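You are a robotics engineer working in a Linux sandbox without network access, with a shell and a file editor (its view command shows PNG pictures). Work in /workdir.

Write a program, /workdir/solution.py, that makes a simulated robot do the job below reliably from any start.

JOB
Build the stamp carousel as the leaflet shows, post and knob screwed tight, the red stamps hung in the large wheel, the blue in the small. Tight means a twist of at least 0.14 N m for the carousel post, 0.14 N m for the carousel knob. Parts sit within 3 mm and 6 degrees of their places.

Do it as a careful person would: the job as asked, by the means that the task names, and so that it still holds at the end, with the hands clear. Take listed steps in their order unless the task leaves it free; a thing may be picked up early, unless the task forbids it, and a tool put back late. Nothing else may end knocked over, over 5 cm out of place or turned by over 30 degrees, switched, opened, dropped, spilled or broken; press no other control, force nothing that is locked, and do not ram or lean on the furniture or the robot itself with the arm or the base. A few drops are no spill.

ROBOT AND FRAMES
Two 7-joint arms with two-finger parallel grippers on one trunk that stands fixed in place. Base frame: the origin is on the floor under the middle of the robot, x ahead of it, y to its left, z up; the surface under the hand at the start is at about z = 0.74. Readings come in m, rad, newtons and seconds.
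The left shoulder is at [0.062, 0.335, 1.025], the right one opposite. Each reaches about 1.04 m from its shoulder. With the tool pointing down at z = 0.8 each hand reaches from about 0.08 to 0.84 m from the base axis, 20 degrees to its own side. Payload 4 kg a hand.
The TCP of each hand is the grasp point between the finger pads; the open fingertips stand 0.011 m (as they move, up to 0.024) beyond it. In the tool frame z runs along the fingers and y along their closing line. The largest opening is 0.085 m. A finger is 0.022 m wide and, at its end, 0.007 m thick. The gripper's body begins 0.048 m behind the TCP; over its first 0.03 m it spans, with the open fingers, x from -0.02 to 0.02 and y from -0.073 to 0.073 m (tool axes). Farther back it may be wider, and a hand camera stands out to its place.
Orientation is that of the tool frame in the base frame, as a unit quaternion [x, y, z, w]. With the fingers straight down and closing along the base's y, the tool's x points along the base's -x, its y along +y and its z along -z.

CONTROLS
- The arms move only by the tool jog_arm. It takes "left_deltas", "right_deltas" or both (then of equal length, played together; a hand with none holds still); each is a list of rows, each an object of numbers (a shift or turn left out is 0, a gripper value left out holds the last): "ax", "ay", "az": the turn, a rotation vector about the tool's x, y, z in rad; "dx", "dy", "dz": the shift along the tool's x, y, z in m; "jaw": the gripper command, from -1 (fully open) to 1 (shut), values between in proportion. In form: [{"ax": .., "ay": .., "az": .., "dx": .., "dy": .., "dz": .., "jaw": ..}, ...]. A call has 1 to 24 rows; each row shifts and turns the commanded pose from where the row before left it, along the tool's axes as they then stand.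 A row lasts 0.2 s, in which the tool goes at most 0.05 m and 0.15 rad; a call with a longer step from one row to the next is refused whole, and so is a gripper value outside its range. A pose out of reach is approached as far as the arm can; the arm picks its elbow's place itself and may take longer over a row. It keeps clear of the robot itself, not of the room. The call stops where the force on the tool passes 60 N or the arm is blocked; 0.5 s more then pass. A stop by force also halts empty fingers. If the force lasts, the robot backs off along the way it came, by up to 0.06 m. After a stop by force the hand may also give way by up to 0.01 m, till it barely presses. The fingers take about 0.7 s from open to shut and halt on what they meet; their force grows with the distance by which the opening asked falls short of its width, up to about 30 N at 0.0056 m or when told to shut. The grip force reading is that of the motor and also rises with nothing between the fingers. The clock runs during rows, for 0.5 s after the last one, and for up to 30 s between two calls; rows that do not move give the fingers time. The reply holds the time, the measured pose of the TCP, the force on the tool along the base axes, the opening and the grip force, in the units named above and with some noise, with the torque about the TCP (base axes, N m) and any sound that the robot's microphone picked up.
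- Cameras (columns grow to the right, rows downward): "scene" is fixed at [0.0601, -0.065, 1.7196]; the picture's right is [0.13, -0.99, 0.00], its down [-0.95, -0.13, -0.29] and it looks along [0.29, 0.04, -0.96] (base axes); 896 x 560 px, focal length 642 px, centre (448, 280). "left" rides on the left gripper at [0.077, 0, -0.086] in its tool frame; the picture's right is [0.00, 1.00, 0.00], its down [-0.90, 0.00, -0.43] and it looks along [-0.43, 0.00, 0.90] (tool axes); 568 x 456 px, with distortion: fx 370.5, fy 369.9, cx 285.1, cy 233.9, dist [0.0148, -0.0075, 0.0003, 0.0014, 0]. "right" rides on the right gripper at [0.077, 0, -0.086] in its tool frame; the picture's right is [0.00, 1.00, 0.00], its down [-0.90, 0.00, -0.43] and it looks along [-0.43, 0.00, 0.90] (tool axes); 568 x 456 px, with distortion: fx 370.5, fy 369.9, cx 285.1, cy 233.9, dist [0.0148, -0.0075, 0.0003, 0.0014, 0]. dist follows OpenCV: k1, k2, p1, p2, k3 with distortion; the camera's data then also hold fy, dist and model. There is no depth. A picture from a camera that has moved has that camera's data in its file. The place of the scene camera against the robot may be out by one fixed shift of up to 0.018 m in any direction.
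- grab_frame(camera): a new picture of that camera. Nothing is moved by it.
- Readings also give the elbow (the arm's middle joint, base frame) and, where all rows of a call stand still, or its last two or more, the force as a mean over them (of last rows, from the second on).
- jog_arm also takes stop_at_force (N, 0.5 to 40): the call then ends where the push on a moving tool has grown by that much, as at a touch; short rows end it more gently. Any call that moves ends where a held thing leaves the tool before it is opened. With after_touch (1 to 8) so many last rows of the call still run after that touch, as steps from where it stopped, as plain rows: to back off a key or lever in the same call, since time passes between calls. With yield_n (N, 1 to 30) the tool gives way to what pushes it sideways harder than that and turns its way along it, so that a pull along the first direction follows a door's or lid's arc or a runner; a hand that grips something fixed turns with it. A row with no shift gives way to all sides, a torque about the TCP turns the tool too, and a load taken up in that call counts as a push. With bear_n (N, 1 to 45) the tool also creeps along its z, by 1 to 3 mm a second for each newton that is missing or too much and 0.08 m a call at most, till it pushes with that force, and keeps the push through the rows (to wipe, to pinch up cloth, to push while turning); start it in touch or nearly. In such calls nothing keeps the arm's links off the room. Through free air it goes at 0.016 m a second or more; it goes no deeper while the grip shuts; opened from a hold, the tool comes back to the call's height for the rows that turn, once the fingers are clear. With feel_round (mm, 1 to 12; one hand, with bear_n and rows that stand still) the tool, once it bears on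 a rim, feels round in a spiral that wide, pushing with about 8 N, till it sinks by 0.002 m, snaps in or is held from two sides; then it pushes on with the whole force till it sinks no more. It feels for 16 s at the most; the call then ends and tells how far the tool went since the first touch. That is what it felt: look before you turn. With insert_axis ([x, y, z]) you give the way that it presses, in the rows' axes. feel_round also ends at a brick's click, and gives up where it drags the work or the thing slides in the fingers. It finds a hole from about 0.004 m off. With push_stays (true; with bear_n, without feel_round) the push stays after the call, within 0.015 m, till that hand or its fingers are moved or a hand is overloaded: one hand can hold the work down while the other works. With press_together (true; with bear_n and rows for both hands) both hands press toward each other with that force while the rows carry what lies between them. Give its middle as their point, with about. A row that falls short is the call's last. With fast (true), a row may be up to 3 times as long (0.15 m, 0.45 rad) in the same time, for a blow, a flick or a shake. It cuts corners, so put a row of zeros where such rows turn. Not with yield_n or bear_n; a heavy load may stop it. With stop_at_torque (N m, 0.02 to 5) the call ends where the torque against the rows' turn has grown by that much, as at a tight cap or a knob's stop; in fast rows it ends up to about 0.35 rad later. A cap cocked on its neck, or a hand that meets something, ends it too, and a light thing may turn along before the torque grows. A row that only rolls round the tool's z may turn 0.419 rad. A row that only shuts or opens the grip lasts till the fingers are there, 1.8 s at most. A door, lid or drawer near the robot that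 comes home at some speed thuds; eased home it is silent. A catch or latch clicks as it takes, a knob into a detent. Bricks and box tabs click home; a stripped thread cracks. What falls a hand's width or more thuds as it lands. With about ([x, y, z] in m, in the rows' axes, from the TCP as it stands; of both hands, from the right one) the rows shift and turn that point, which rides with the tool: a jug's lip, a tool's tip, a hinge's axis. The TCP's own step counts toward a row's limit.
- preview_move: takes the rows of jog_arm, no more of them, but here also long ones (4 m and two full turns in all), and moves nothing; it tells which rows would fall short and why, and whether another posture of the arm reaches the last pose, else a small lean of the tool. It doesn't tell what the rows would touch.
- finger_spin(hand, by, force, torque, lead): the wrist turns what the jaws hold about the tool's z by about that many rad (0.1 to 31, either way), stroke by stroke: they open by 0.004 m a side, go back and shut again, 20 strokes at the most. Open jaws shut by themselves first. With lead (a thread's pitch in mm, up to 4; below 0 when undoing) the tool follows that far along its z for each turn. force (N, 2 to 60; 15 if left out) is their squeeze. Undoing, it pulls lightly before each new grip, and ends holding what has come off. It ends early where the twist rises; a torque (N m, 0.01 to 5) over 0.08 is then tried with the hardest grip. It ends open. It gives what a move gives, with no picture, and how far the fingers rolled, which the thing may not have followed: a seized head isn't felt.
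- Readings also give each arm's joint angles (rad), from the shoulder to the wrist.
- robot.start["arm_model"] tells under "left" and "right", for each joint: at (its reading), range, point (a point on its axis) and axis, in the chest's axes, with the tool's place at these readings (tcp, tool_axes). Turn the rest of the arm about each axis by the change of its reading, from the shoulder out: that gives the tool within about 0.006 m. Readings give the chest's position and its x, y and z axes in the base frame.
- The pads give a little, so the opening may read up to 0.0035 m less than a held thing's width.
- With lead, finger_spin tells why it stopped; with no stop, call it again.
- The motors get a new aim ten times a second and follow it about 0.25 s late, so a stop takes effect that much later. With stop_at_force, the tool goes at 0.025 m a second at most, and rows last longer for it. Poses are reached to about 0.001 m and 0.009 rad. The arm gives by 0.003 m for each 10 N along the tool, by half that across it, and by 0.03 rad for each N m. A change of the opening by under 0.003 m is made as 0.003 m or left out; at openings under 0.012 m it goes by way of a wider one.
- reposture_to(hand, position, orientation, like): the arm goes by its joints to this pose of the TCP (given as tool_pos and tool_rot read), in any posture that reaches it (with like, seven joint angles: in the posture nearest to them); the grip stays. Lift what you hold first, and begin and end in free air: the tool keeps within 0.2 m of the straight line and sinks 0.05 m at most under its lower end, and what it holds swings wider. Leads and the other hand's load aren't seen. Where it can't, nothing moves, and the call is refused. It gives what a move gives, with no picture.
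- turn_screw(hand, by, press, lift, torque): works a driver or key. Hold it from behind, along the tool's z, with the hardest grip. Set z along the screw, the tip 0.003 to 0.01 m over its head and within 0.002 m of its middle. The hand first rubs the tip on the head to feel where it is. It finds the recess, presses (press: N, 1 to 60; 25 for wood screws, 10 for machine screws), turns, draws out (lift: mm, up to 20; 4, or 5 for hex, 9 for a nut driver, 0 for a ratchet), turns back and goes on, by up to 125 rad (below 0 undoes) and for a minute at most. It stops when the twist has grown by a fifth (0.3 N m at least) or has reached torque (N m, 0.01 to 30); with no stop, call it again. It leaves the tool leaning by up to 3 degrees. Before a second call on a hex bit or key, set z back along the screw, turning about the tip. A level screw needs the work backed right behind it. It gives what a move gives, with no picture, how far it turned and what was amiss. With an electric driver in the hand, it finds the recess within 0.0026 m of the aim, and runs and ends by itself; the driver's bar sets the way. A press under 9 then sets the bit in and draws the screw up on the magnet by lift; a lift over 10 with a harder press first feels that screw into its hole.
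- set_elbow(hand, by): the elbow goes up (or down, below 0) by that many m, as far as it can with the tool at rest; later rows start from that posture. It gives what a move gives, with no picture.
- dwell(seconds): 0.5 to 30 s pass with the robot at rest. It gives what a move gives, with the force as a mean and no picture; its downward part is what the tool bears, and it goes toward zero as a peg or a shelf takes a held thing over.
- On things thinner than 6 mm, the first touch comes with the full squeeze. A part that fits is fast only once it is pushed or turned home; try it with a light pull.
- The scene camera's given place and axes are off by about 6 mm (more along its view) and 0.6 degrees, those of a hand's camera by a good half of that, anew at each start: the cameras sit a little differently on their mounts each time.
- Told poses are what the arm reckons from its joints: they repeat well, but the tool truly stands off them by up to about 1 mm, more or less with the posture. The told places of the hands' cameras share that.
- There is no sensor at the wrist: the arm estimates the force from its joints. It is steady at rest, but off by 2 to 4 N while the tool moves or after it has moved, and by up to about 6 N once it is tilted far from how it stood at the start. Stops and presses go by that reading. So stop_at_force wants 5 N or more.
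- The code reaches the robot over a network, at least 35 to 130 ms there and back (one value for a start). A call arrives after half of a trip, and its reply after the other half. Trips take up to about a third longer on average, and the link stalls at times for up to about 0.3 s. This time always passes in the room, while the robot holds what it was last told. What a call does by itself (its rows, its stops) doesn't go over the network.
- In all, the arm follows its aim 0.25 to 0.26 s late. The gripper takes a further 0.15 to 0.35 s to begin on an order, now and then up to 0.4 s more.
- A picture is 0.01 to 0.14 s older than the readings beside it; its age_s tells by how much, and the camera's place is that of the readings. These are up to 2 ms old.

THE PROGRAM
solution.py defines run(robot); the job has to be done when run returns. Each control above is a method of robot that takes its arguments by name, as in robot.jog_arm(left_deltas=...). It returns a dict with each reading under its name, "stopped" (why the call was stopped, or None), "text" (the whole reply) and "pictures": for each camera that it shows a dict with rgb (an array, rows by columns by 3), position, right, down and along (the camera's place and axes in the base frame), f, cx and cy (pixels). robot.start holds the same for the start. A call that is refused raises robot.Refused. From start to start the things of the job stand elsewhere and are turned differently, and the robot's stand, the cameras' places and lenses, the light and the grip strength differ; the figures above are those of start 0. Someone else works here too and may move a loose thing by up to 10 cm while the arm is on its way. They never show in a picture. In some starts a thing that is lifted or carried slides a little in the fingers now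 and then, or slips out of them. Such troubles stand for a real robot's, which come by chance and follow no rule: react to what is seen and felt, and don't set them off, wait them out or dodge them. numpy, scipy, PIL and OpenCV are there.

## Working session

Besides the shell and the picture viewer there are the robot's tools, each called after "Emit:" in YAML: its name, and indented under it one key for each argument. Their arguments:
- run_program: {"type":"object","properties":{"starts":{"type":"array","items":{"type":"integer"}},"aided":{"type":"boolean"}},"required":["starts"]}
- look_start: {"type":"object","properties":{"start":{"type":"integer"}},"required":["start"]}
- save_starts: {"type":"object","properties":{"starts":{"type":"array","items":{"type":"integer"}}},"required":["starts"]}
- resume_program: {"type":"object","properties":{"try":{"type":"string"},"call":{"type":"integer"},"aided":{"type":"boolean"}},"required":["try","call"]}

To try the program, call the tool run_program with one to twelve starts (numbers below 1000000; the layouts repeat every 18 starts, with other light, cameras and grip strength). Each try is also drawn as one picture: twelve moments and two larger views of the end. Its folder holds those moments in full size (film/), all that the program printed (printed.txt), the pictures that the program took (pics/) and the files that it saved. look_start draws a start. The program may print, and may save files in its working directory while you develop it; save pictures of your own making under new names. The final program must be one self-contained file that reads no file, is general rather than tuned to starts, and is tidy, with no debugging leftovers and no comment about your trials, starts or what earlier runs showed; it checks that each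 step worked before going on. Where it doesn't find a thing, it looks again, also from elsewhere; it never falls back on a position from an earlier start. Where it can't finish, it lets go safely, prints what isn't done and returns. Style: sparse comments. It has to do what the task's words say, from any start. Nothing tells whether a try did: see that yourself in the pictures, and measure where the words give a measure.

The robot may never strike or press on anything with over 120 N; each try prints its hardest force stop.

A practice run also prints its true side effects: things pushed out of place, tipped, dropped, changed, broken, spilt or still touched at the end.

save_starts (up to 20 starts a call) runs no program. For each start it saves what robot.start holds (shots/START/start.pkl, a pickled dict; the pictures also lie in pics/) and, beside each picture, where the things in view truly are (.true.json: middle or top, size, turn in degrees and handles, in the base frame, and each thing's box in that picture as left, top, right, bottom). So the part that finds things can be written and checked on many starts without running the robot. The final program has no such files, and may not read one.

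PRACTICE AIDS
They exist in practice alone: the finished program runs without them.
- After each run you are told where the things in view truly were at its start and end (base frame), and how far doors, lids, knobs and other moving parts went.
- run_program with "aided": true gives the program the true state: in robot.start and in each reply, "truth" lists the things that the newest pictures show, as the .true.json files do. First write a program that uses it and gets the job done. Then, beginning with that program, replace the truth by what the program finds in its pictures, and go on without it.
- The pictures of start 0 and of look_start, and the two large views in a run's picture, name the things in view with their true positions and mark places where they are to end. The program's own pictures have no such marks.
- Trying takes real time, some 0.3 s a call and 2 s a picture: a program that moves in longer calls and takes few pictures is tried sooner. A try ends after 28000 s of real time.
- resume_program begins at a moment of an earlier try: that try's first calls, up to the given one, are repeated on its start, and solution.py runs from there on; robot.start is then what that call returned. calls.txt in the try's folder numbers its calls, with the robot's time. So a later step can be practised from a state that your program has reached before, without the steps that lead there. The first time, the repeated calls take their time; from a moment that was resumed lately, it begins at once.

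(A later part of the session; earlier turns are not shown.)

```bash
cd /workdir && cat src/5_job.py
```

```text
# ---------------------------------------------------------------- handling

class Unfinished(Exception):
    """The job cannot be carried on."""


# Where the fingertips come on the upright part, and its width there (mm).
GRIPS = {'washer': (-3, 28), 'large': (7, 30), 'small': (7, 30), 'red': (46, 22), 'blue': (46, 22), 'post': (49, 25), 'knob': (17, 30)}
PAD = np.array([0, 0, TIP - 0.007])
KEEP_CLEAR, ORBIT = 0.102, 0.13  # radii round the spindle: where no loose part may be, and where parts are carried
# Poses of the left hand for pictures, from the base: over the table, over the spindle, and farther out.
SURVEY = np.array([(-0.05, 0.25, 1.06, 1.4, 0), (-0.17, 0.14, 1.06, 0.6, 0), (0.02, 0.08, 1.06, 0.4, 0),
                   (0, 0, 0.95, 0.4, 0), (0, 0, 0.99, 2.4, 0), (0, 0, 0.97, 4.4, 0)])
OUTSKIRTS = np.array([(-0.12, 0.42, 1.04, 1.6, 0), (0.06, 0.36, 1.04, 0.8, 0), (0.08, 0.16, 0.98, 0.6, 0),
                      (-0.15, 0.03, 0.92, 3.0, 0), (-0.2, 0.22, 0.98, 2.4, 0)])


def lean(hold):
    """The tool's tilt at which the held part is upright."""
    return np.arctan2(hold.axis[0], -hold.axis[2])


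def footprint(thing):
    """Its middle, and how far from that it reaches sideways."""
    middle = (thing.points.min(0) + thing.points.max(0)) / 2
    return middle, np.hypot(*(thing.points - middle)[:, :2].T).max()


class Hands:
    """Looks for parts, picks them up and sets them down."""

    def __init__(self, robot):
        self.robot, self.scene = robot, None
        self.arms = [Arm(robot, 'left'), Arm(robot, 'right')]
        self.arm, self.tried = self.arms[0], []

    def other(self, arm):
        return self.arms[arm is self.arms[0]]

    def orbit(self, start, goal):
        """Waypoints that carry a part low round the carousel, to be lifted beside it and away from the table's edge."""
        centre = self.scene.base.o
        begin = bearing(start[:3] - centre)
        sweep = wrap((bearing(goal[:3] - centre) if apart(goal, centre) > 0.03 else np.clip(begin, -np.pi / 2, np.pi / 2)) - begin)
        lead_in = abs(apart(start, centre) - ORBIT) + MM
        return [np.r_[(centre + ORBIT * heading(begin + share * sweep))[:2], 0,
                      start[3:] + (goal - start)[3:] * (lead_in + share * ORBIT * abs(sweep)) / (lead_in + ORBIT * abs(sweep))]
                for share in np.linspace(0, 1, int(abs(sweep) / 0.5) + 2)]

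    def routes(self, arm, goal, opening=None):
        """Yields the lowest clear ways to the goal: up, across and down."""
        def gaps(poses):
            return self.scene.gaps(poses, opening or arm.opening, arm.held and arm.hold, [arm.held], height=0.01)

        def margin(pose):
            return min(0.012, *(min(0.6 * gap, 0.005) + 0.3 * apart(pose, end) + 0.03 * abs(pose - end)[3:].sum() for end, gap in ends))
        ends = list(zip((arm.pose, goal), gaps([arm.pose, goal])))
        inbound = arm.held and apart(goal, self.scene.base.o) < ORBIT and apart(arm.pose, self.scene.base.o) > KEEP_CLEAR
        for detour in [self.orbit(arm.pose, goal), []] if inbound else [[]]:
            low = [arm.pose] + detour
            for z in np.arange(arm.pose[2] if detour else max(arm.pose[2], goal[2]), 1.16, 0.015):
                path = [arm.drawn_in(level(p, z)) for p in low] + [arm.drawn_in(level(p, max(z, goal[2]))) for p in (low[-1], goal)] + [goal]
                path = [b for a, b in zip([arm.pose] + path, path) if np.abs(a - b).max() > 1e-6] or [goal]
                poses = list(between(arm.pose, path, 0.01, 0.15))
                if ends[1][1] > MM and all(gap >= margin(pose) for pose, gap in zip(poses, gaps(poses))):
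                    yield path
                    break

    def use(self, arm):
        """Gets the other hand out of the way."""
        self.arm = arm
        self.park(self.other(arm))

    def park(self, arm):
        if np.abs(arm.pose - arm.home).max() > 0.02:
            over = [arm.drawn_in(level(arm.pose, max(1.05, arm.pose[2]))), arm.home]
            arm.move(*(next(self.routes(arm, arm.home), over) if self.scene else over))

    def travel(self, arm, goal, then=(), opening=None):
        """Goes to the goal if it can go on from there as given; tells whether it went."""
        self.use(arm)
        for path in self.routes(arm, goal, opening):
            if arm.can(*path, *then):
                if not arm.move(*path, stride=0.02 if arm.held else 0.045, opening=opening):
                    raise Mishap('the %s hand was stopped on its way' % arm.side)
                return True
            log('   cannot', arm.side, goal, len(path)) #DEV
        log('   no way', arm.side, goal) #DEV
        return False

    def views_from(self, arm, poses):
        views = []
        for pose in poses:
            while min(self.scene.gaps([arm.drawn_in(pose)], 0.085)) < 0.025 and pose[2] < 1.12:
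                pose = raised(pose, 0.02)
            with contextlib.suppress(Mishap):
                if self.travel(arm, arm.drawn_in(pose), opening=0.085):
                    views.append(arm.look())
        return views

    def views_over(self, arm, poses):
        poses = np.r_[self.scene.base.o[:2], 0, 0, 0] + poses * [1, arm.sign, 1, arm.sign, 1]
        lowest = max(t.top for t in self.scene.things) + 0.05
        return self.views_from(arm, [level(pose, max(pose[2], lowest)) for pose in poses])

    def views_round(self, point, height, spread):
        """Pictures of a place from three sides."""
        arm = min(self.arms, key=lambda a: np.linalg.norm(point - a.shoulder) - 0.15 * (a is self.arm))
        yaw = bearing(point - arm.shoulder) + arm.sign * 1.0
        return self.views_from(arm, [np.r_[(point + spread * heading(yaw + a))[:2], height, yaw, 0] for a in (np.pi, 1.6, -1.6)])

    def views_under(self, sides):
        """Slanting pictures of what lies under the wheels."""
        views = []
        for side in sides:
            point = self.scene.base.o + ORBIT * heading(side) + 0.1 * UP
            options = [(arm, np.r_[point, yaw, -0.4]) for arm in self.arms for yaw in yaws_like(side + np.pi, 2 * np.pi)]
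            arm, pose = min(options, key=lambda o: o[0].strain(o[1]) ** 4 + 0.4 * (o[0] is not self.arm))
            views += self.views_from(arm, [pose])
        return views

    def find_base(self):
        ground = TABLE + MAT_THICKNESS
        for (x, y), arm in itertools.product(((0.38, 0.05), (0.30, 0.25), (0.50, 0.20)), self.arms):
            self.use(arm)
            arm.move(np.array([x, y * arm.sign, 1.10, 0.3 * arm.sign, 0]))
            view = arm.look()
            spots = sorted(round_spots(view, 'base', ground), key=lambda s: -s[0])[:4]
            fits = [fit(Thing('base', np.r_[p[:2], ground]), [view], [], standing('base'), (8, 4, 2)) for _, p in spots]
            best = max(fits, key=lambda t: t.support, default=None)
            log('base', [(t.o, round(float(t.support), 2)) for t in fits]) #DEV
            if best and best.support > 0.35:
                return best
        raise Unfinished('the carousel base was not found')

    def survey(self):
        scene = self.scene = Scene(self.find_base())
        views = {}
        for arm in self.arms:
            views[arm] = self.views_over(arm, SURVEY)
            calibrate(arm, views[arm], [scene.base, scene.mat], (12, 8, 5, 3, 2))
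            log('first', arm.side, scene.base.o * 1000) #DEV
        every = [view for arm in self.arms for view in views[arm]]
        scene.find_leaflet(every)
        scene.detect(every)
        for arm in self.arms:
            calibrate(arm, views[arm], [scene.mat] + scene.things, (3, 2, 1.5))
            log('eye', arm.side, arm.eye * 1000, 'base', scene.base.o * 1000) #DEV
        if not scene.complete:
            self.search()
        for thing in scene.loose('washer', 'post'):
            if thing.tilt < 0.1 and (thing.kind == 'post' or thing.o[2] > scene.floor(thing.o) + PEG_HEIGHT / 2):
                scene.things.append(Thing('cup' if thing.kind == 'post' else 'peg', np.r_[thing.o[:2], scene.floor(thing.o)]))
        for t in scene.loose(): log('  ', t.kind, t.o, round(np.degrees(t.tilt)), round(t.support, 2)) #DEV

    def examine(self, views, least):
        self.scene.refresh(views)
        self.scene.detect(views, least)

    def search(self):
        """Looks round the place where a part was lost, then farther and farther afield, till none is missing."""
        place, self.scene.lost_at, views = self.scene.lost_at, None, []
        rounds = [functools.partial(self.views_over, arm, poses) for poses in (SURVEY, OUTSKIRTS) for arm in (self.arm, self.other(self.arm))]
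        rounds.insert(1, functools.partial(self.views_under, np.arange(1, 8) * np.pi / 4))
        if place is not None:
            rounds.insert(0, functools.partial(self.views_round, place, 1.0, 0.07))
        for k, pictures in enumerate(rounds):
            log('search', k, [k for k in PARTS if self.scene.missing(k)], place) #DEV
            views += pictures()
            self.examine(views, 0.56 if k < 2 else 0.47)
            if self.scene.complete:
                break
        self.scene.lost_at = None

    def inspect(self, thing):
        """Measures a tipped part anew, close up."""
        side = bearing(thing.mark - self.scene.base.o)
        views = self.views_round(thing.mark, 0.88, 0.05) if self.lies_free(thing) else self.views_under(side + np.array([-0.7, 0, 0.7]))
        self.scene.forget(thing)
        self.scene.detect(views, 0.56)
        found = min(self.scene.loose(thing.kind), key=lambda t: apart(t.mark, thing.mark), default=None)
        if found is None or apart(found.mark, thing.mark) > 0.02:
            raise Mishap('the %s is not where it was' % NAMES[thing.kind])
        log('inspected', found.kind, found.o, found.axis, np.degrees(found.tilt), found.support) #DEV
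        return found

    def grasps(self, arm, thing, tilts):
        """Yields the reachable ways to take the part: pose and width. Unless it is lying, the tilts count from its axis."""
        tips, width = MM * np.array(GRIPS[thing.kind])
        if thing.lying:
            places, yaws = [(MARKS[thing.kind], width)], yaws_like(bearing(thing.axis), np.pi)
            places += [(0.008, 2 * thing.radius)] * (thing.kind in ('red', 'blue'))
        else:
            places = [(tips + TIP - PAD[2], width)]
            yaws = [yaw for yaw in yaws_like(0, np.pi / 12) if abs(thing.axis @ heading(yaw + np.pi / 2)) < 0.15]
        for (height, width), yaw, tilt in itertools.product(places, yaws, tilts):
            rise, slant = (0, 0) if thing.lying else (min(0.011 * abs(tilt), 0.0025), np.arcsin(thing.axis @ heading(yaw)))
            pose = self.scene.off_floor(pose_at(thing.at(height + rise), PAD - [0.006 * np.sin(tilt), 0, 0], yaw, tilt + slant))
            if arm.strain(pose) < 1:
                yield pose, width

    def room(self, pose, opening, hold=None, ignore=(), way=UP):
        """The clearance on the last stretch to the pose."""
        least, stretch = 1.0, (pose + np.r_[back * way, 0, 0] for back in (0, 0.015, 0.03, 0.05, 0.07, 0.1))
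        for gap in self.scene.gaps(stretch, opening, hold, ignore):
            least = min(least, gap)
            if least < 0.002:
                break
        return least

    def tries(self, pose):
        """How often a hand has been there, so that what failed is not simply repeated."""
        return sum((abs(pose - old) < [0.006, 0.006, 0.006, 0.1, 0.1]).all() for old in self.tried)

    def pick(self, thing, options):
        """Grips the part by the best of the options (cost, arm, pose, width) that has room; returns the arm or None."""
        ranked = []
        for cost, arm, pose, width in options:
            room = self.room(pose, width + PLAY, ignore=[thing])
            if room > 0.002:
                ranked.append((cost - 800 * min(room, 0.008) + 5 * self.tries(pose), arm, pose, width))
        for _, arm, pose, width in sorted(ranked, key=lambda o: o[0])[:30]:
            hover = level(pose, max(thing.top + 0.015, self.scene.mat.o[2] + 0.07) + TIP)
            if self.travel(arm, hover, then=[pose], opening=width + PLAY):
                log('pick', thing.kind, arm.side, pose, 'room', round(self.room(pose, width + PLAY, ignore=[thing]), 4), len(ranked)) #DEV
                self.tried.append(pose)
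                self.close_on(arm, thing, pose + self.sight(arm, thing, 0.007), width)
                return arm
        return None

    def sight(self, arm, thing, leeway):
        """Checks in a new picture that the part and its neighbours are still there; returns how far it has shifted."""
        before, views = thing.mark, [arm.look()]
        seen = refit(thing, views, self.scene.without(thing), AROUND)
        log('   sight', (seen.mark - before) * 1000, round(seen.support, 2), round(seen.shown, 2)) #DEV
        if seen.support < 0.38:
            self.scene.forget(thing)
            raise Mishap('the %s is not where it was' % NAMES[thing.kind])
        thing.o, thing.R = seen.o, seen.R
        if not self.scene.refresh(views) or apart(seen.mark, before) > leeway:
            raise Mishap('things have moved')
        return np.r_[seen.mark - before, 0, 0]

    def close_on(self, arm, thing, pose, width):
        if not arm.creep(level(pose, arm.pose[2]), pose):
            self.scene.forget(thing)
            raise Mishap('the fingers met something on the way down')
        self.sight(arm, thing, 0.004 if thing.tilt < 0.25 else 0.007)
        arm.grip(0)
        if abs(arm.opening - width) > 0.004:
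            log('   grip', arm.opening) #DEV
            arm.grip(width + PLAY)
            self.scene.forget(thing)
            raise Mishap('the %s was not gripped' % NAMES[thing.kind])
        # The pads centre the part and square its axis.
        hold = thing.seen_from(arm.p, arm.R)
        hold.shift(np.r_[0, -hold.mark[1], 0, np.cross(hold.axis, unit(hold.axis * [1, 0, 1]))], hold.mark)
        arm.take(thing, hold)
        arm.taken_at, arm.gripped = arm.pose, arm.opening
        seen = fit(thing, [arm.look()], self.scene.without(thing), slack(xy=0.001), (3, 2, 1))
        log('   grip', arm.opening, hold.o * 1000, (seen.o - thing.o) @ arm.R * 1000, round(seen.support, 2)) #DEV
        if seen.support > 0.4:
            arm.take(thing, seen.seen_from(arm.p, arm.R))

    def measure_hold(self, arm):
        """Measures how the part sits in the fingers now: as before, slid down, or else turned. Gives the view if it was seen."""
        thing, view, (x, y, _), still, pads = arm.held, arm.look(), arm.R.T, np.zeros(3), arm.p + arm.R @ PAD

        def attempt(doubt, slid, turned, along, across, tilt):
            start = copy.copy(thing)
            start.shift(np.r_[-slid * MM * UP, still], pads)
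            start.shift(np.r_[still, turned * y], pads)
            freedom = np.array([np.r_[across * MM * x, still], np.r_[0.4 * MM * y, still], np.r_[along * MM * UP, still],
                                np.r_[still, tilt * y], np.r_[still, 0.03 * thing.axis * (thing.kind in WHEELS)]]).T
            seen = fit(start, [view], self.scene.without(thing), freedom, (4, 2, 1), pads)
            return seen.support - doubt, seen
        fits = [attempt(0, 0, 0, 0, 0.3, 0)] + [attempt(0.07, slid, 0, 3, 0.2, 0) for slid in range(0, 16, 5)]
        fits += [attempt(0.14, slid, 0, 3, 1, 0.06) for slid in (0, 5)]
        if max(f[0] for f in fits) < 0.55:
            fits += [attempt(0.07, slid, 0, 3, 0.2, 0) for slid in range(20, 46, 5)]
            fits += [attempt(0.14, slid, turned, 3, 1, 0.08) for slid in range(0, 40, 6) for turned in np.arange(-8, 9) * 0.15]
        seen = max(fits, key=lambda f: f[0])[1]
        hold = seen.seen_from(arm.p, arm.R)
        log('   hold', (hold.o - arm.hold.o) * 1000, round(lean(hold) - lean(arm.hold), 3), np.array([f[1].support for f in fits[:7]] + [seen.support]).round(2), round(seen.shown, 2)) #DEV
        if seen.support > 0.42:
            arm.take(thing, hold)
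            return view
        arm.jog([arm.pose] * 3)  # notices if it is gone
        return None

    def check_hold(self, arm, tilt):
        """Makes sure that the held part is upright within that tilt; gives the view."""
        view = self.measure_hold(arm)
        if view is None or arm.held.tilt > tilt:
            raise Mishap('the %s sits askew in the fingers' % NAMES[arm.held.kind])
        return view

    def lift(self, arm):
        thing, before = arm.held, arm.hold.mark
        upright = thing.tilt < 0.25
        if not arm.move(raised(arm.pose, 0.03), stride=0.01):
            raise Mishap('the %s could not be lifted' % NAMES[thing.kind])
        self.check_hold(arm, 0.25 if upright else np.pi)
        if upright and np.linalg.norm(arm.hold.mark - before) > 0.005:
            raise Mishap('the %s slid in the fingers' % NAMES[thing.kind])

    def release(self, arm):
        """Opens the fingers and lifts them clear of the part."""
        thing, arm.held = arm.held, None
        arm.grip(arm.opening + PLAY - 0.002)
        arm.move(level(arm.pose, max(arm.pose[2] + 0.04, thing.top + 0.02 + TIP)), stride=0.015)

    def openness(self, spot, size, cylinders):
        """The room round a part of that size at the spot."""
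        ring = np.r_[spot[:2], self.scene.floor(spot)] + arc(size / MM + 10, 10, circle(24))[:, :3]
        return min(apart(spot, self.scene.base.o) - KEEP_CLEAR - size + 0.01, self.scene.gap(ring, cylinders))

    def landings(self, arm, tilt, taker, margin):
        """Yields poses with that much room which put the held part on the mat at that tool tilt, the handiest first."""
        scene, hold, options, axes = self.scene, arm.hold, [], frame([0, 0, 0, 0, tilt])
        model = Thing(hold.kind, axes @ hold.o, axes @ hold.R)
        middle, size = footprint(model)
        height, cylinders, upright = middle[2] - model.bottom, solids(scene.without(arm.held)), model.tilt < 0.25
        for cell in itertools.product(np.arange(-0.12, 0.13, 0.02), np.arange(-0.26, 0.27, 0.02), [0]):
            spot = scene.mat.place(np.array(cell))
            spare, awkward = apart(spot, scene.base.o) - KEEP_CLEAR - size, taker.stretch(np.r_[spot + 0.08 * UP, 0, 0])
            if (scene.inset(spot) < min(size, 0.04) + margin or (upright and spare < 2 * margin) or awkward > 0.9
                    or scene.gap(spot[None] + 0.005 * UP, cylinders) < min(hold.radius + margin, 0.03)):
                continue
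            cost = 2 * apart(spot, arm.pose) + awkward ** 2 - 30 * self.openness(spot, size, cylinders)
            cost += 8 * max(0.0, -cell[0] - 0.03)  # away from the table's edge
            for yaw in yaws_like(0, np.pi / 6):
                pose = scene.off_floor(pose_at(spot + height * UP, middle @ axes, yaw, tilt))
                if arm.strain(pose) < 0.9:
                    options.append((cost + 0.15 * abs(yaw - arm.pose[3]) + arm.strain(pose) ** 2, pose))
        for _, pose in sorted(options, key=lambda o: o[0]):
            again = scene.off_floor(pose_at(pose[:3] + frame(pose) @ hold.mark, PAD, pose[3], 0.8 * np.sign(model.axis[0])))
            if (self.room(pose, 0.04, hold, [arm.held]) > margin
                    and (upright or (arm.strain(again) < 0.9 and self.room(again, 0.04, ignore=[arm.held]) > margin))):
                yield pose

    def tilts_to_rest(self, hold):
        """The tool tilts that stand the held part up, or else lay it on its side."""
        sides = [lean(hold) + k * np.radians(LYING[hold.kind][0]) for k in (-1, 1) if hold.kind in LYING]
        return [tilt for tilt in [lean(hold)] + sorted(wrap(np.array(sides)), key=abs) if abs(tilt) < 1.0]

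    def set_down(self, arm, taker=None):
        """Puts the held part on a free spot that the taker reaches, upright if it can be, or else back where it was."""
        thing = arm.held
        spots = [itertools.islice(self.landings(arm, tilt, taker or arm, margin), 10)
                 for tilt in self.tilts_to_rest(arm.hold) for margin in (0.01, 0.005)]
        pose = next((p for p in itertools.chain(*spots, [arm.taken_at]) if self.travel(arm, raised(p, 0.03), then=[p])), None)
        if pose is None:
            raise Mishap('there is no free spot for the %s' % NAMES[thing.kind])
        spot, upright = thing.o, thing.tilt < 0.25
        self.measure_hold(arm)
        if upright and thing.tilt > 0.02:
            arm.move(pose_at(spot, arm.hold.o, pose[3], np.clip(lean(arm.hold), pose[4] - 0.25, pose[4] + 0.25)))
        self.let_down(arm)

    def let_down(self, arm):
        """Lowers the held part onto what is under it and lets go."""
        thing, scene = arm.held, self.scene
        rest = scene.off_floor(raised(arm.pose, scene.floor(thing.o) - thing.bottom))
        if arm.creep(raised(rest, 0.004)):
            arm.creep(rest, stride=0.0015)
        log('set down', thing.kind, arm.side, arm.pose, thing.o, np.degrees(thing.tilt)) #DEV
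        self.release(arm)
        thing.R = spin(thing.yaw) if thing.tilt < 0.25 else thing.R
        if thing.bottom < scene.floor(thing.o) + 0.005:
            thing.o = thing.o + (scene.floor(thing.o) - thing.bottom) * UP
        self.sight(arm, thing, 0.015)

    def lies_free(self, thing):
        """Whether nothing of the carousel is above the part."""
        roofs = solids([t for t in self.scene.things if not t.loose and t.bottom > thing.bottom + 0.02])
        return all(self.scene.gap(thing.points + up * UP, roofs) > MM for up in np.arange(0.01, 0.1, 0.006) if thing.top + up > 0.78)

    def pinches(self, arm, thing):
        """Yields the reachable ways to get the fingers either side of a part, however it lies: pose and width."""
        heights, yaws = CYLINDERS[thing.kind][:, 1:].mean(1), yaws_like(bearing(thing.axis), np.pi / 8)
        for height, yaw, tilt in itertools.product(heights, yaws, (0, -0.4, 0.4, 0.7, 1.0, 1.2)):
            pad = [-0.009 * np.sign(tilt), 0, TIP - 0.002] if thing.kind == 'washer' else PAD  # a thin part needs the lowest corner
            pose = self.scene.off_floor(pose_at(thing.at(height), pad, yaw, tilt))
            x, y, z = thing.seen_from(pose[:3], frame(pose)).points.T
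            y = y[(abs(x) < 0.013) & (z < TIP + 0.002)]
            if len(y) > 5 and np.ptp(y) < 0.085 - PLAY and arm.strain(pose) < 1:
                yield pose + np.r_[frame(pose)[:, 1] * (y.min() + y.max()) / 2, 0, 0], np.ptp(y)

    def way_out(self, thing, pose, opening):
        """The best clear path, if any, that takes a pinched part into the open: up, across, down, and the hand away."""
        scene, hold, cylinders = self.scene, thing.seen_from(pose[:3], frame(pose)), solids(self.scene.without(thing))
        middle, size = footprint(thing)
        spots = [middle + length * heading(angle) for length in np.arange(0.04, 0.2, 0.03) for angle in circle(16)]
        spots.sort(key=lambda p: apart(p, middle) - 6 * self.openness(p, size, cylinders) - 3 * min(scene.inset(p), 0.04))
        for spot, up in itertools.product(spots[:12], (0.003, 0.025, 0.075)):
            end = pose + np.r_[spot - middle + (scene.floor(spot) - scene.floor(middle)) * UP, 0, 0]
            path = [raised(pose, up), level(end, pose[2] + up), end, backed(end, 0.07)]
            poses = between(raised(pose, min(up, 0.025)), path[up < 0.03:], 0.008, 1)  # at first it may touch its neighbours
            if all(gap > MM for gap in scene.gaps(poses, opening, hold, [thing], -0.004)):
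        return None

    def drag(self, thing):
        """Pinches a part wherever there is room and draws it into the open; tells whether a hand got at it."""
        options = []
        for arm in self.arms:
            for (pose, width), play in itertools.product(self.pinches(arm, thing), (PLAY, 0.007)):
                room = self.room(pose, width + play, ignore=[thing], way=-frame(pose)[:, 2])
                cost = abs(pose[4]) + arm.strain(pose) + self.tries(pose) - 200 * (play + min(room, 0.006))
                if room > MM:
                    options.append((cost + thing.lying * abs(wrap(pose[3] - bearing(thing.axis), np.pi / 2)), arm, pose, width + play))
        for _, arm, pose, opening in sorted(options, key=lambda o: o[0])[:30]:
            path = self.way_out(thing, pose, opening)
            if path is not None and self.travel(arm, backed(pose, 0.07), then=[pose, *path], opening=opening):
                log('drag', thing.kind, arm.side, pose, opening, path[1] - pose) #DEV
                self.tried.append(pose)
                seen = refit(thing, [arm.look()], self.scene.without(thing), AROUND)
                shift = np.r_[seen.mark - thing.mark, 0, 0] * (seen.support > 0.45)  # the wheel may hide it
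                if arm.creep(arm.pose + shift, pose + shift):
                    arm.grip(0)
                    arm.creep(*path[:2] + shift)
                    arm.creep(level(arm.pose, path[2][2]))
                    arm.grip(opening + 0.003)
                    thing.o = thing.o + (arm.pose - pose)[:3]
                arm.creep(backed(arm.pose, 0.07))
                self.scene.forget(thing)
                self.search()
                return True
        return False

    def shift(self, thing, taker=None):
        """Moves a part to a free spot, upright or at least so that it can be stood up next; tells whether a hand got at it."""
        thing = self.inspect(thing) if thing.tilt > 0.25 else thing
        tilts = np.arange(-5, 6) * 0.2 if thing.lying else (0,) if thing.kind == 'washer' else (0, 0.3, -0.3, 0.6, -0.6)
        options = []
        for arm in self.arms if self.lies_free(thing) else []:
            for pose, width in self.grasps(arm, thing, tilts):
                hold = thing.seen_from(pose[:3], frame(pose))
                rests = self.tilts_to_rest(hold)
                by_mark = np.linalg.norm(hold.mark - PAD) < 0.02 or not thing.lying
                if rests and (by_mark or rests[0] != lean(hold)):
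                    cost = 2 * max(abs(pose[4]), abs(rests[0])) + 3 * (rests[0] != lean(hold)) + arm.strain(pose) ** 2
                    options.append((cost + 0.1 * abs(pose[3] - arm.pose[3]) + 0.3 * (arm is not self.arm), arm, pose, width))
        arm = self.pick(thing, options)
        if arm is None:
            return self.drag(thing)
        self.lift(arm)
        self.set_down(arm, taker)
        return True

    def move_aside(self, thing, taker=None):
        """Moves the part, or else one that hems it in."""
        near = sorted((t for t in self.scene.loose() if apart(t.mark, thing.mark) < 0.1), key=lambda t: apart(t.mark, thing.mark))
        if not any(self.shift(t, taker) for t in near if t in self.scene.things):
            raise Mishap('no hand can get at the %s' % NAMES[thing.kind])

    def fetch(self, arm, thing, yaw, tilt=0.0):
        """Grips an upright part from above, or else makes that possible; tells whether it is held."""
        options = [(abs(pose[3] - yaw) + abs(pose[3] - arm.pose[3]) + 3 * arm.strain(pose) ** 2, arm, pose, width)
                   for pose, width in self.grasps(arm, thing, [tilt])]
        if thing.tilt < 0.25 and self.pick(thing, options):
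            return True
        self.move_aside(thing, arm)
        return False

    def recover(self):
        """Brings the working hand back to a safe, empty state."""
        arm = self.arm
        if arm.dropped:
            self.scene.forget(arm.held)
            arm.held = None
        elif arm.held and self.measure_hold(arm) and arm.held.tilt < 0.05 and apart(arm.pose, arm.taken_at) < 0.003:
            self.let_down(arm)
        elif arm.pose[2] < 1.08:
            arm.creep(arm.drawn_in(raised(arm.pose, 0.06)))
        if arm.held:
            self.set_down(arm)

    def leave(self):
        for _ in range(3):
            with contextlib.suppress(Mishap, self.robot.Refused):
                if self.arm.held:
                    self.recover()
                self.park(self.arm)
                self.park(self.other(self.arm))
                return
```

```bash
cd /workdir && cat src/3_arm.py && cat src/4_scene.py
```

```text
# ---------------------------------------------------------------- arms

TIP, PLAY = 0.024, 0.012  # the gripping fingertips beyond the TCP; what the fingers open by


class Mishap(Exception):
    """A step went wrong and may be tried again."""


def frame(pose):
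    """Tool axes. At yaw 0 the camera is on the robot's side; a positive tilt lifts it."""
    return spin(pose[3]) @ turn([0, np.pi + pose[4], 0])


def pose_at(point, in_tool, yaw, tilt):
    """The pose that brings a point of the tool frame to a point of the room."""
    return np.r_[point - frame([0, 0, 0, yaw, tilt]) @ in_tool, yaw, tilt]


def raised(pose, by):
    return pose + [0, 0, by, 0, 0]


def backed(pose, by):
    return pose - np.r_[by * frame(pose)[:, 2], 0, 0]


def level(pose, z):
    return raised(pose, z - pose[2])


def between(start, path, stride, swing):
    for goal in path:
        gap = goal - start
        count = int(np.ceil(max(np.linalg.norm(gap[:3]) / stride, np.hypot(*gap[3:]) / swing, 1)))
        yield from np.linspace(start, goal, count + 1)[1:]
        start = goal


def yaws_like(yaw, period):
    """All yaws that a wrist might have which equal the given one but for whole periods."""
    return yaw % period + period * np.arange(-int(7 / period) - 1, int(7 / period) + 1)


def jaw(opening):
    return float(np.clip(1 - opening / 0.0425, -1, 1))


class Arm:
    WRIST, REACH = 0.31, 0.715

    def __init__(self, robot, side):
        self.robot, self.side, self.sign = robot, side, 1 if side == 'left' else -1
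        self.shoulder = np.add(robot.start['chest position'], robot.start['arm_model'][side]['point'][1])
        self.home = np.array([0.38, 0.50 * self.sign, 1.08, 1.9 * self.sign, 0.0])
        self.held = self.hold = None  # the part in the fingers and its pose in the tool frame
        self.taken_at = self.gripped = None  # the hand's pose and opening when it took the part
        self.read(robot.start, resync=True)
        camera = robot.start['pictures'][side]
        axes = Rotation.from_matrix(np.array([camera[k] for k in ('right', 'down', 'along')])).as_matrix()
        self.mount, self.eye = ((camera['position'] - self.p) @ self.R, axes @ self.R), np.zeros(6)  # as told, and its error

    def read(self, reply, resync=False):
        self.p = np.array(reply[self.side + '_tool_pos'])
        self.R = Rotation.from_quat(reply[self.side + '_tool_rot']).as_matrix()
        self.opening = reply[self.side + '_opening']
        self.reply = reply #DEV
        if resync:
            # The last joint tells which full turn the yaw is on.
            yaw = bearing(self.p - self.WRIST * self.R[:, 2] - self.shoulder) + self.sign * (np.pi - reply[self.side + '_joint angles'][6])
            yaw += wrap(bearing(self.R[:, 1]) - np.pi / 2 - yaw)
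            self.pose, self.aim = np.r_[self.p, yaw, np.arctan2(self.R[2, 0], -self.R[2, 2])], self.R
        if self.held:
            self.take(self.held, self.hold)
        return reply

    @property
    def dropped(self):
        return self.held is not None and self.opening < 0.006

    def take(self, thing, hold):
        self.held, self.hold = thing, hold
        thing.o, thing.R = self.p + self.R @ hold.o, self.R @ hold.R

    def rows(self, poses):
        p, R, rows = self.pose[:3], self.aim, []
        for pose in poses:
            step = np.r_[(pose[:3] - p) @ R, Rotation.from_matrix(R.T @ frame(pose)).as_rotvec()]
            rows.append(dict(zip(('dx', 'dy', 'dz', 'ax', 'ay', 'az'), map(float, step))))
            p, R = pose[:3], frame(pose)
        return rows

    def send(self, rows, **options):
        return self.robot.jog_arm(**{self.side + '_deltas': rows}, **options)

    def jog(self, poses, opening=None, **options):
        """Plays the poses; tells whether the hand got to the last."""
        rows = self.rows(poses)
        if opening is not None:
            rows[0]['jaw'] = jaw(opening)
        reply = self.read(self.send(rows, **options))
        self.pose, self.aim = poses[-1], frame(poses[-1])
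        miss = np.linalg.norm(self.p - self.pose[:3])
        arrived = not reply['stopped'] and miss < 0.005 and np.abs(self.R - self.aim).max() < 0.04
        if 'left the tool' in (reply['stopped'] or ''):
            reply = self.robot.dwell(seconds=2)
        if not arrived or (miss > 0.002 and not options):
            log('      short', self.side, poses[-1], (self.p - self.pose[:3]) * 1000, reply[self.side + '_force'], (reply['stopped'] or '')[:75]) #DEV
            self.read(reply, resync=True)
        self.check_grip()
        return arrived

    def check_grip(self):
        if self.dropped:
            raise Mishap('the %s slipped out of the fingers' % NAMES[self.held.kind])
        if self.held and self.opening < self.gripped - 0.0015:
            self.gripped = self.opening
            raise Mishap('the %s slid in the fingers' % NAMES[self.held.kind])

    def move(self, *path, stride=0.045, opening=None, **options):
        poses = [pose for a, b in zip((self.pose, *path), path) for pose in (*between(a, [b], stride, 0.135), b)]
        return all(self.jog(poses[i:i + 24], opening, **options) for i in range(0, len(poses), 24))

    def creep(self, *path, stride=0.005):
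        return self.move(*path, stride=stride, stop_at_force=8)

    def can(self, *path):
        rows = self.rows(between(self.pose, path, 0.5, 1.2))
        try:
            return 'every row is in reach' in self.robot.preview_move(**{self.side + '_deltas': rows})
        except self.robot.Refused:
            return False

    def wrist(self, pose):
        return pose[:3] + self.WRIST * (np.cos(pose[4]) * UP + np.sin(pose[4]) * heading(pose[3])) - self.shoulder

    def stretch(self, pose):
        return abs(np.linalg.norm(self.wrist(pose)) - 0.485) / (self.REACH - 0.485)

    def strain(self, pose):
        """A rough measure of how hard the pose is to reach; above 1 it is not worth trying."""
        return max(self.stretch(pose), abs(self.sign * (pose[3] - bearing(self.wrist(pose))) - 3.0) / 2.9)

    def drawn_in(self, pose):
        """The pose, brought toward the shoulder as far as reaching it needs."""
        wrist = self.wrist(pose)
        excess = np.hypot(*wrist[:2]) - np.sqrt(self.REACH ** 2 - wrist[2] ** 2)
        return pose - np.r_[max(excess, 0) * unit(wrist[:2]), 0, 0, 0]

    def settle(self, pose):
        """Gets to the pose in spite of the joints' friction, by coming down on it anew."""
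        self.move(pose, stride=0.01)
        for _ in range(5):
            if apart(self.p, pose) < 0.4 * MM:
                break
            aim = self.pose + 0.7 * np.r_[pose[:2] - self.p[:2], 0, 0, 0]
            self.jog([raised(aim, 0.005), raised(aim, 0.005), aim])

    def feel(self, radius):
        """Bears down and feels round for a hole, then eases off sideways."""
        self.read(self.send([{}], bear_n=8, feel_round=radius), resync=True)
        log('   felt', self.p, self.reply[self.side + '_force']) #DEV
        self.read(self.send([{}] * 5, yield_n=3), resync=True)
        log('   eased', self.p, self.reply[self.side + '_force']) #DEV

    def twist(self, angle, torque, force=15):
        """Turns what is between the fingers; gives the angle rolled and whether the torque was reached."""
        reply = self.robot.finger_spin(hand=self.side, by=angle, force=force, torque=torque, lead=np.sign(angle) * PITCH)
        self.read(reply, resync=True)
        log('   spun', reply.get('fingers rolled'), reply.get('strokes'), self.p, self.opening, reply['stopped']) #DEV
        self.check_grip()
        return abs(reply['fingers rolled']), 'twist' in (reply['stopped'] or '')

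    def grip(self, opening):
        self.read(self.send([{'jaw': jaw(opening)}]))

    def look(self):
        return View(self.robot.grab_frame(camera=self.side)['pictures'][self.side], self)


# ---------------------------------------------------------------- the scene

AROUND = [0.005 * heading(a) for a in circle(5)]


@functools.lru_cache
def hand_points(opening):
    """The gripper, camera and wrist as points in the tool frame."""
    body = MM * np.array([(-28, 28, -70, 70, -100, -70), (-60, -30, -22, 22, -122, -76), (58, 102, -19, 19, -118, -76),
                          (30, 80, -50, 50, -166, -136)])
    grids = [itertools.product(*(np.linspace(a, b, int(abs(b - a) / step) + 2) for a, b in box.reshape(3, 2)))
             for boxes, step in ((finger_boxes(opening), 0.007), (body, 0.012)) for box in boxes]
    wrist = [arc(42 if z > -240 else 58, z, circle(24))[:, :3] for z in range(-370, -90, 12)]
    return np.vstack([list(itertools.chain(*grids))] + wrist)


class Scene:
    def __init__(self, base):
        self.base, self.mat = base, Thing('mat', base.o + MAT_FROM_BASE)
        self.things, self.leaflet, self.lost_at = [base], None, None

    def loose(self, *kinds):
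        return [t for t in self.things if t.loose and t.kind in (kinds or PARTS)]

    def missing(self, kind):
        return PARTS[kind] - sum(t.kind == kind for t in self.things)

    @property
    def complete(self):
        return not any(map(self.missing, PARTS))

    def forget(self, thing):
        self.things.remove(thing)
        self.lost_at = thing.mark

    def without(self, *things):
        return [t for t in self.things if t not in things]

    def inset(self, points):
        """How far inside the mat's edge the points are."""
        return (MAT_HALF - abs((points - self.mat.o) @ self.mat.R)[..., :2]).min(-1)

    def floor(self, points):
        return self.mat.o[2] - MAT_THICKNESS * (self.inset(points) < 0)

    def leaflet_gap(self, points):
        if self.leaflet is None:
            return np.ones(np.shape(points)[:-1])
        local = (points - self.leaflet[0]) @ self.leaflet[1]
        return np.max([local[..., 2] * np.sin(LEAFLET_LEAN) - local[..., 0] * np.cos(LEAFLET_LEAN) - 0.002,
                       abs(local[..., 1]) - LEAFLET_WIDTH / 2 - 0.03, local[..., 2] - LEAFLET_TOP], 0)

    def gap(self, points, cylinders):
        """The least distance from the points to any thing, up to 3 cm."""
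        origins, axes, sizes = cylinders
        middle, reach = origins + axes * sizes[:, 1:].mean(1, keepdims=True), np.hypot(sizes[:, 0], sizes[:, 2] - sizes[:, 1])
        near = np.maximum(points.min(0) - middle, middle - points.max(0)).max(1) < reach + 0.03
        offset = points[:, None] - origins[near]
        height, (radius, bottom, top) = (offset * axes[near]).sum(2), sizes[near].T
        radial = np.sqrt(np.maximum((offset * offset).sum(2) - height ** 2, 0)) - radius
        distance = np.hypot(np.maximum(radial, 0), np.maximum(np.maximum(bottom - height, height - top), 0))
        return min(distance.min(initial=0.03), self.leaflet_gap(points).min())

    def gaps(self, poses, opening, hold=None, ignore=(), height=-0.002):
        """The clearance of a hand and what it holds, pose by pose; none if they are not that high over the floor."""
        shape, cylinders = hand_points(round(opening, 3)), solids(self.without(*ignore))
        shape = shape if hold is None else np.vstack([shape, hold.points])
        for pose in poses:
            points = shape @ frame(pose).T + pose[:3]
            yield self.gap(points, cylinders) if (points[:, 2] - self.floor(points)).min() > height else 0.0

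    def off_floor(self, pose):
        """The pose, raised as far as the fingertips need to stay off the floor."""
        tips = pose[:3] + TIP * frame(pose)[:, 2]
        return raised(pose, max(0.0, self.floor(tips) + 0.0012 + 0.011 * abs(np.sin(pose[4])) - tips[2]))

    def find_leaflet(self, views):
        """Its lower edge is the straight line behind the mat where the wood ends."""
        cell, table = 0.002, self.mat.o[2] - MAT_THICKNESS
        corner = self.mat.o[:2] + [MAT_HALF[0] + 0.008, -0.45]
        plans = [view.plan('mat', table, corner, (0.16, 0.9), cell) for view in views]
        edge = sum(seen * np.tanh(np.gradient(cv2.GaussianBlur(flat, None, 1), axis=0) / 0.05) for flat, seen in plans)
        edge = (edge / (sum(seen for _, seen in plans) + 0.5)).astype(np.float32)
        lines = []
        for slope in np.arange(-0.3, 0.3, 0.005):
            shear = np.array([[1, 0, 0], [slope, 1, -slope * edge.shape[1] / 2]])
            line = cv2.warpAffine(edge, shear, edge.shape[::-1], flags=cv2.INTER_LINEAR | cv2.WARP_INVERSE_MAP)
            line = cv2.blur(line, (int(LEAFLET_WIDTH / cell), 1), borderType=cv2.BORDER_CONSTANT)
            i, j = np.unravel_index(line.argmax(), line.shape)
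            lines.append((line[i, j], i + slope * (j - edge.shape[1] / 2), j, slope))
        score, i, j, slope = max(lines)
        if score > 0.2:
            self.leaflet = np.r_[corner + cell * np.array([i, j]), table], spin(-np.arctan(slope))

    def guesses(self, kind, view, spot, tilts):
        """The resting poses that would show the part at this spot of the view."""
        for tilt, ground in itertools.product(tilts, self.mat.o[2] - np.array([0, MAT_THICKNESS])):
            yaws = circle(8) / WHEELS[kind][2] if kind in WHEELS else circle(16 if 0 < tilt < 180 else 1)
            for yaw, rest in itertools.product(yaws, (0, PEG_HEIGHT) if kind == 'washer' else (0,)):
                thing = Thing(kind, np.zeros(3), spin(yaw) @ turn([0, np.radians(tilt), 0]))
                z = ground + rest - thing.bottom + thing.mark[2]
                thing.o = view.C + (spot - view.C) * (z - view.C[2]) / (spot[2] - view.C[2]) - thing.mark
                if abs(self.floor(np.array([thing.o, thing.mark])) - ground).min() < MM or abs(self.inset(thing.o)) < 0.006:
                    yield thing

    def identify(self, kind, view, spot, views):
        """The best pose for a part seen at this spot, upright or else tipped."""
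        others, views = self.without(), [view] + nearest_views([v for v in views if v is not view], spot, 4)

        def best(guesses, count, freedom):
            ranked = sorted((t for t in guesses if not self.overlaps(t, others)), key=lambda t: -support(match(t, views[:3], others, 3)))
            return [fit(t, views, others, freedom, (5, 3, 1.5)) for t in ranked[:count]]
        fits = best(self.guesses(kind, view, spot, [0]), 2, standing(kind))
        if max((t.support for t in fits), default=0) < 0.6:
            tipped = best(self.guesses(kind, view, spot, LYING.get(kind, [0])), 6, TIPPED)
            fits += [t for t in tipped if t.tilt > 0.04 and self.floor(t.points).min() - 0.004 < t.bottom < self.floor(t.points).max() + 0.011]
        return max(fits, key=lambda t: t.support - 0.08 * (t.tilt > 0.01), default=None)

    def overlaps(self, thing, others):
        size, others = CYLINDERS[thing.kind][0, 0], [t for t in others if t.kind not in ('peg', 'cup')]
        core = thing.at(np.linspace(0, CYLINDERS[thing.kind].max(0)[2], 10)[1:-1, None])
        return (any(np.linalg.norm(t.mark - thing.mark) < 0.7 * (size + CYLINDERS[t.kind][0, 0]) for t in others)
                or self.gap(core, solids([t for t in others if t.kind != 'base'])) == 0)

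    def detect(self, views, least=0.45):
        """Looks for the parts that are not accounted for."""
        for kind in filter(self.missing, PARTS):
            spots = sorted(((*spot, view) for view in views for spot in round_spots(view, kind, self.mat.o[2])), key=lambda s: -s[0])
            found, tried = [], []
            for _, spot, view in spots:
                known = solids([t for t in self.things + found if t.kind == kind or not (kind in VIVID or t.kind == 'peg')])
                behind = spot + (spot - view.C) * (spot[2] - TABLE) / (view.C[2] - spot[2])
                if (self.inset(spot) < -0.25 or self.leaflet_gap(spot) < 0 or any(apart(spot, s) < 0.004 for s in tried)
                        or hidden(behind[None], view.C, *known, MM).any()):
                    continue
                tried.append(spot)
                thing = self.identify(kind, view, spot, views)
                log('   try', kind, round(_, 2), spot, thing and (thing.o, round(np.degrees(thing.tilt)), round(float(thing.support), 2), round(float(thing.shown), 1))) #DEV
                if thing and thing.support > least and self.leaflet_gap(thing.mark) > 0.002 and not self.overlaps(thing, self.things):
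                    rivals = [t for t in found if self.overlaps(thing, [t])]
                    found = [t for t in found if t not in rivals] + [max(rivals + [thing], key=lambda t: t.support)]
                if len(tried) - len(found) > 6 or sum(t.support > 0.6 for t in found) >= self.missing(kind):
                    break
            self.things += sorted(found, key=lambda t: -t.support)[:self.missing(kind)]

    def refresh(self, views):
        """Follows loose parts that have shifted and forgets those that are gone; tells whether all are still there."""
        count = len(self.things)
        for thing in self.loose():
            near, others = nearest_views(views, thing.mark, 3), self.without(thing)
            matches = match(thing, near, others, 2.5)
            if sum(m.shown for m in matches) > 0.7 and support(matches) < 0.4:
                seen = refit(thing, near, others, AROUND)
                log('   refresh', thing.kind, thing.o, (seen.o - thing.o) * 1000, round(support(matches), 2), round(seen.support, 2), round(seen.shown, 2)) #DEV
                if seen.support > 0.55:
                    thing.o, thing.R = seen.o, seen.R
                elif seen.support < 0.33:
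                    self.forget(thing)
        return len(self.things) == count
```

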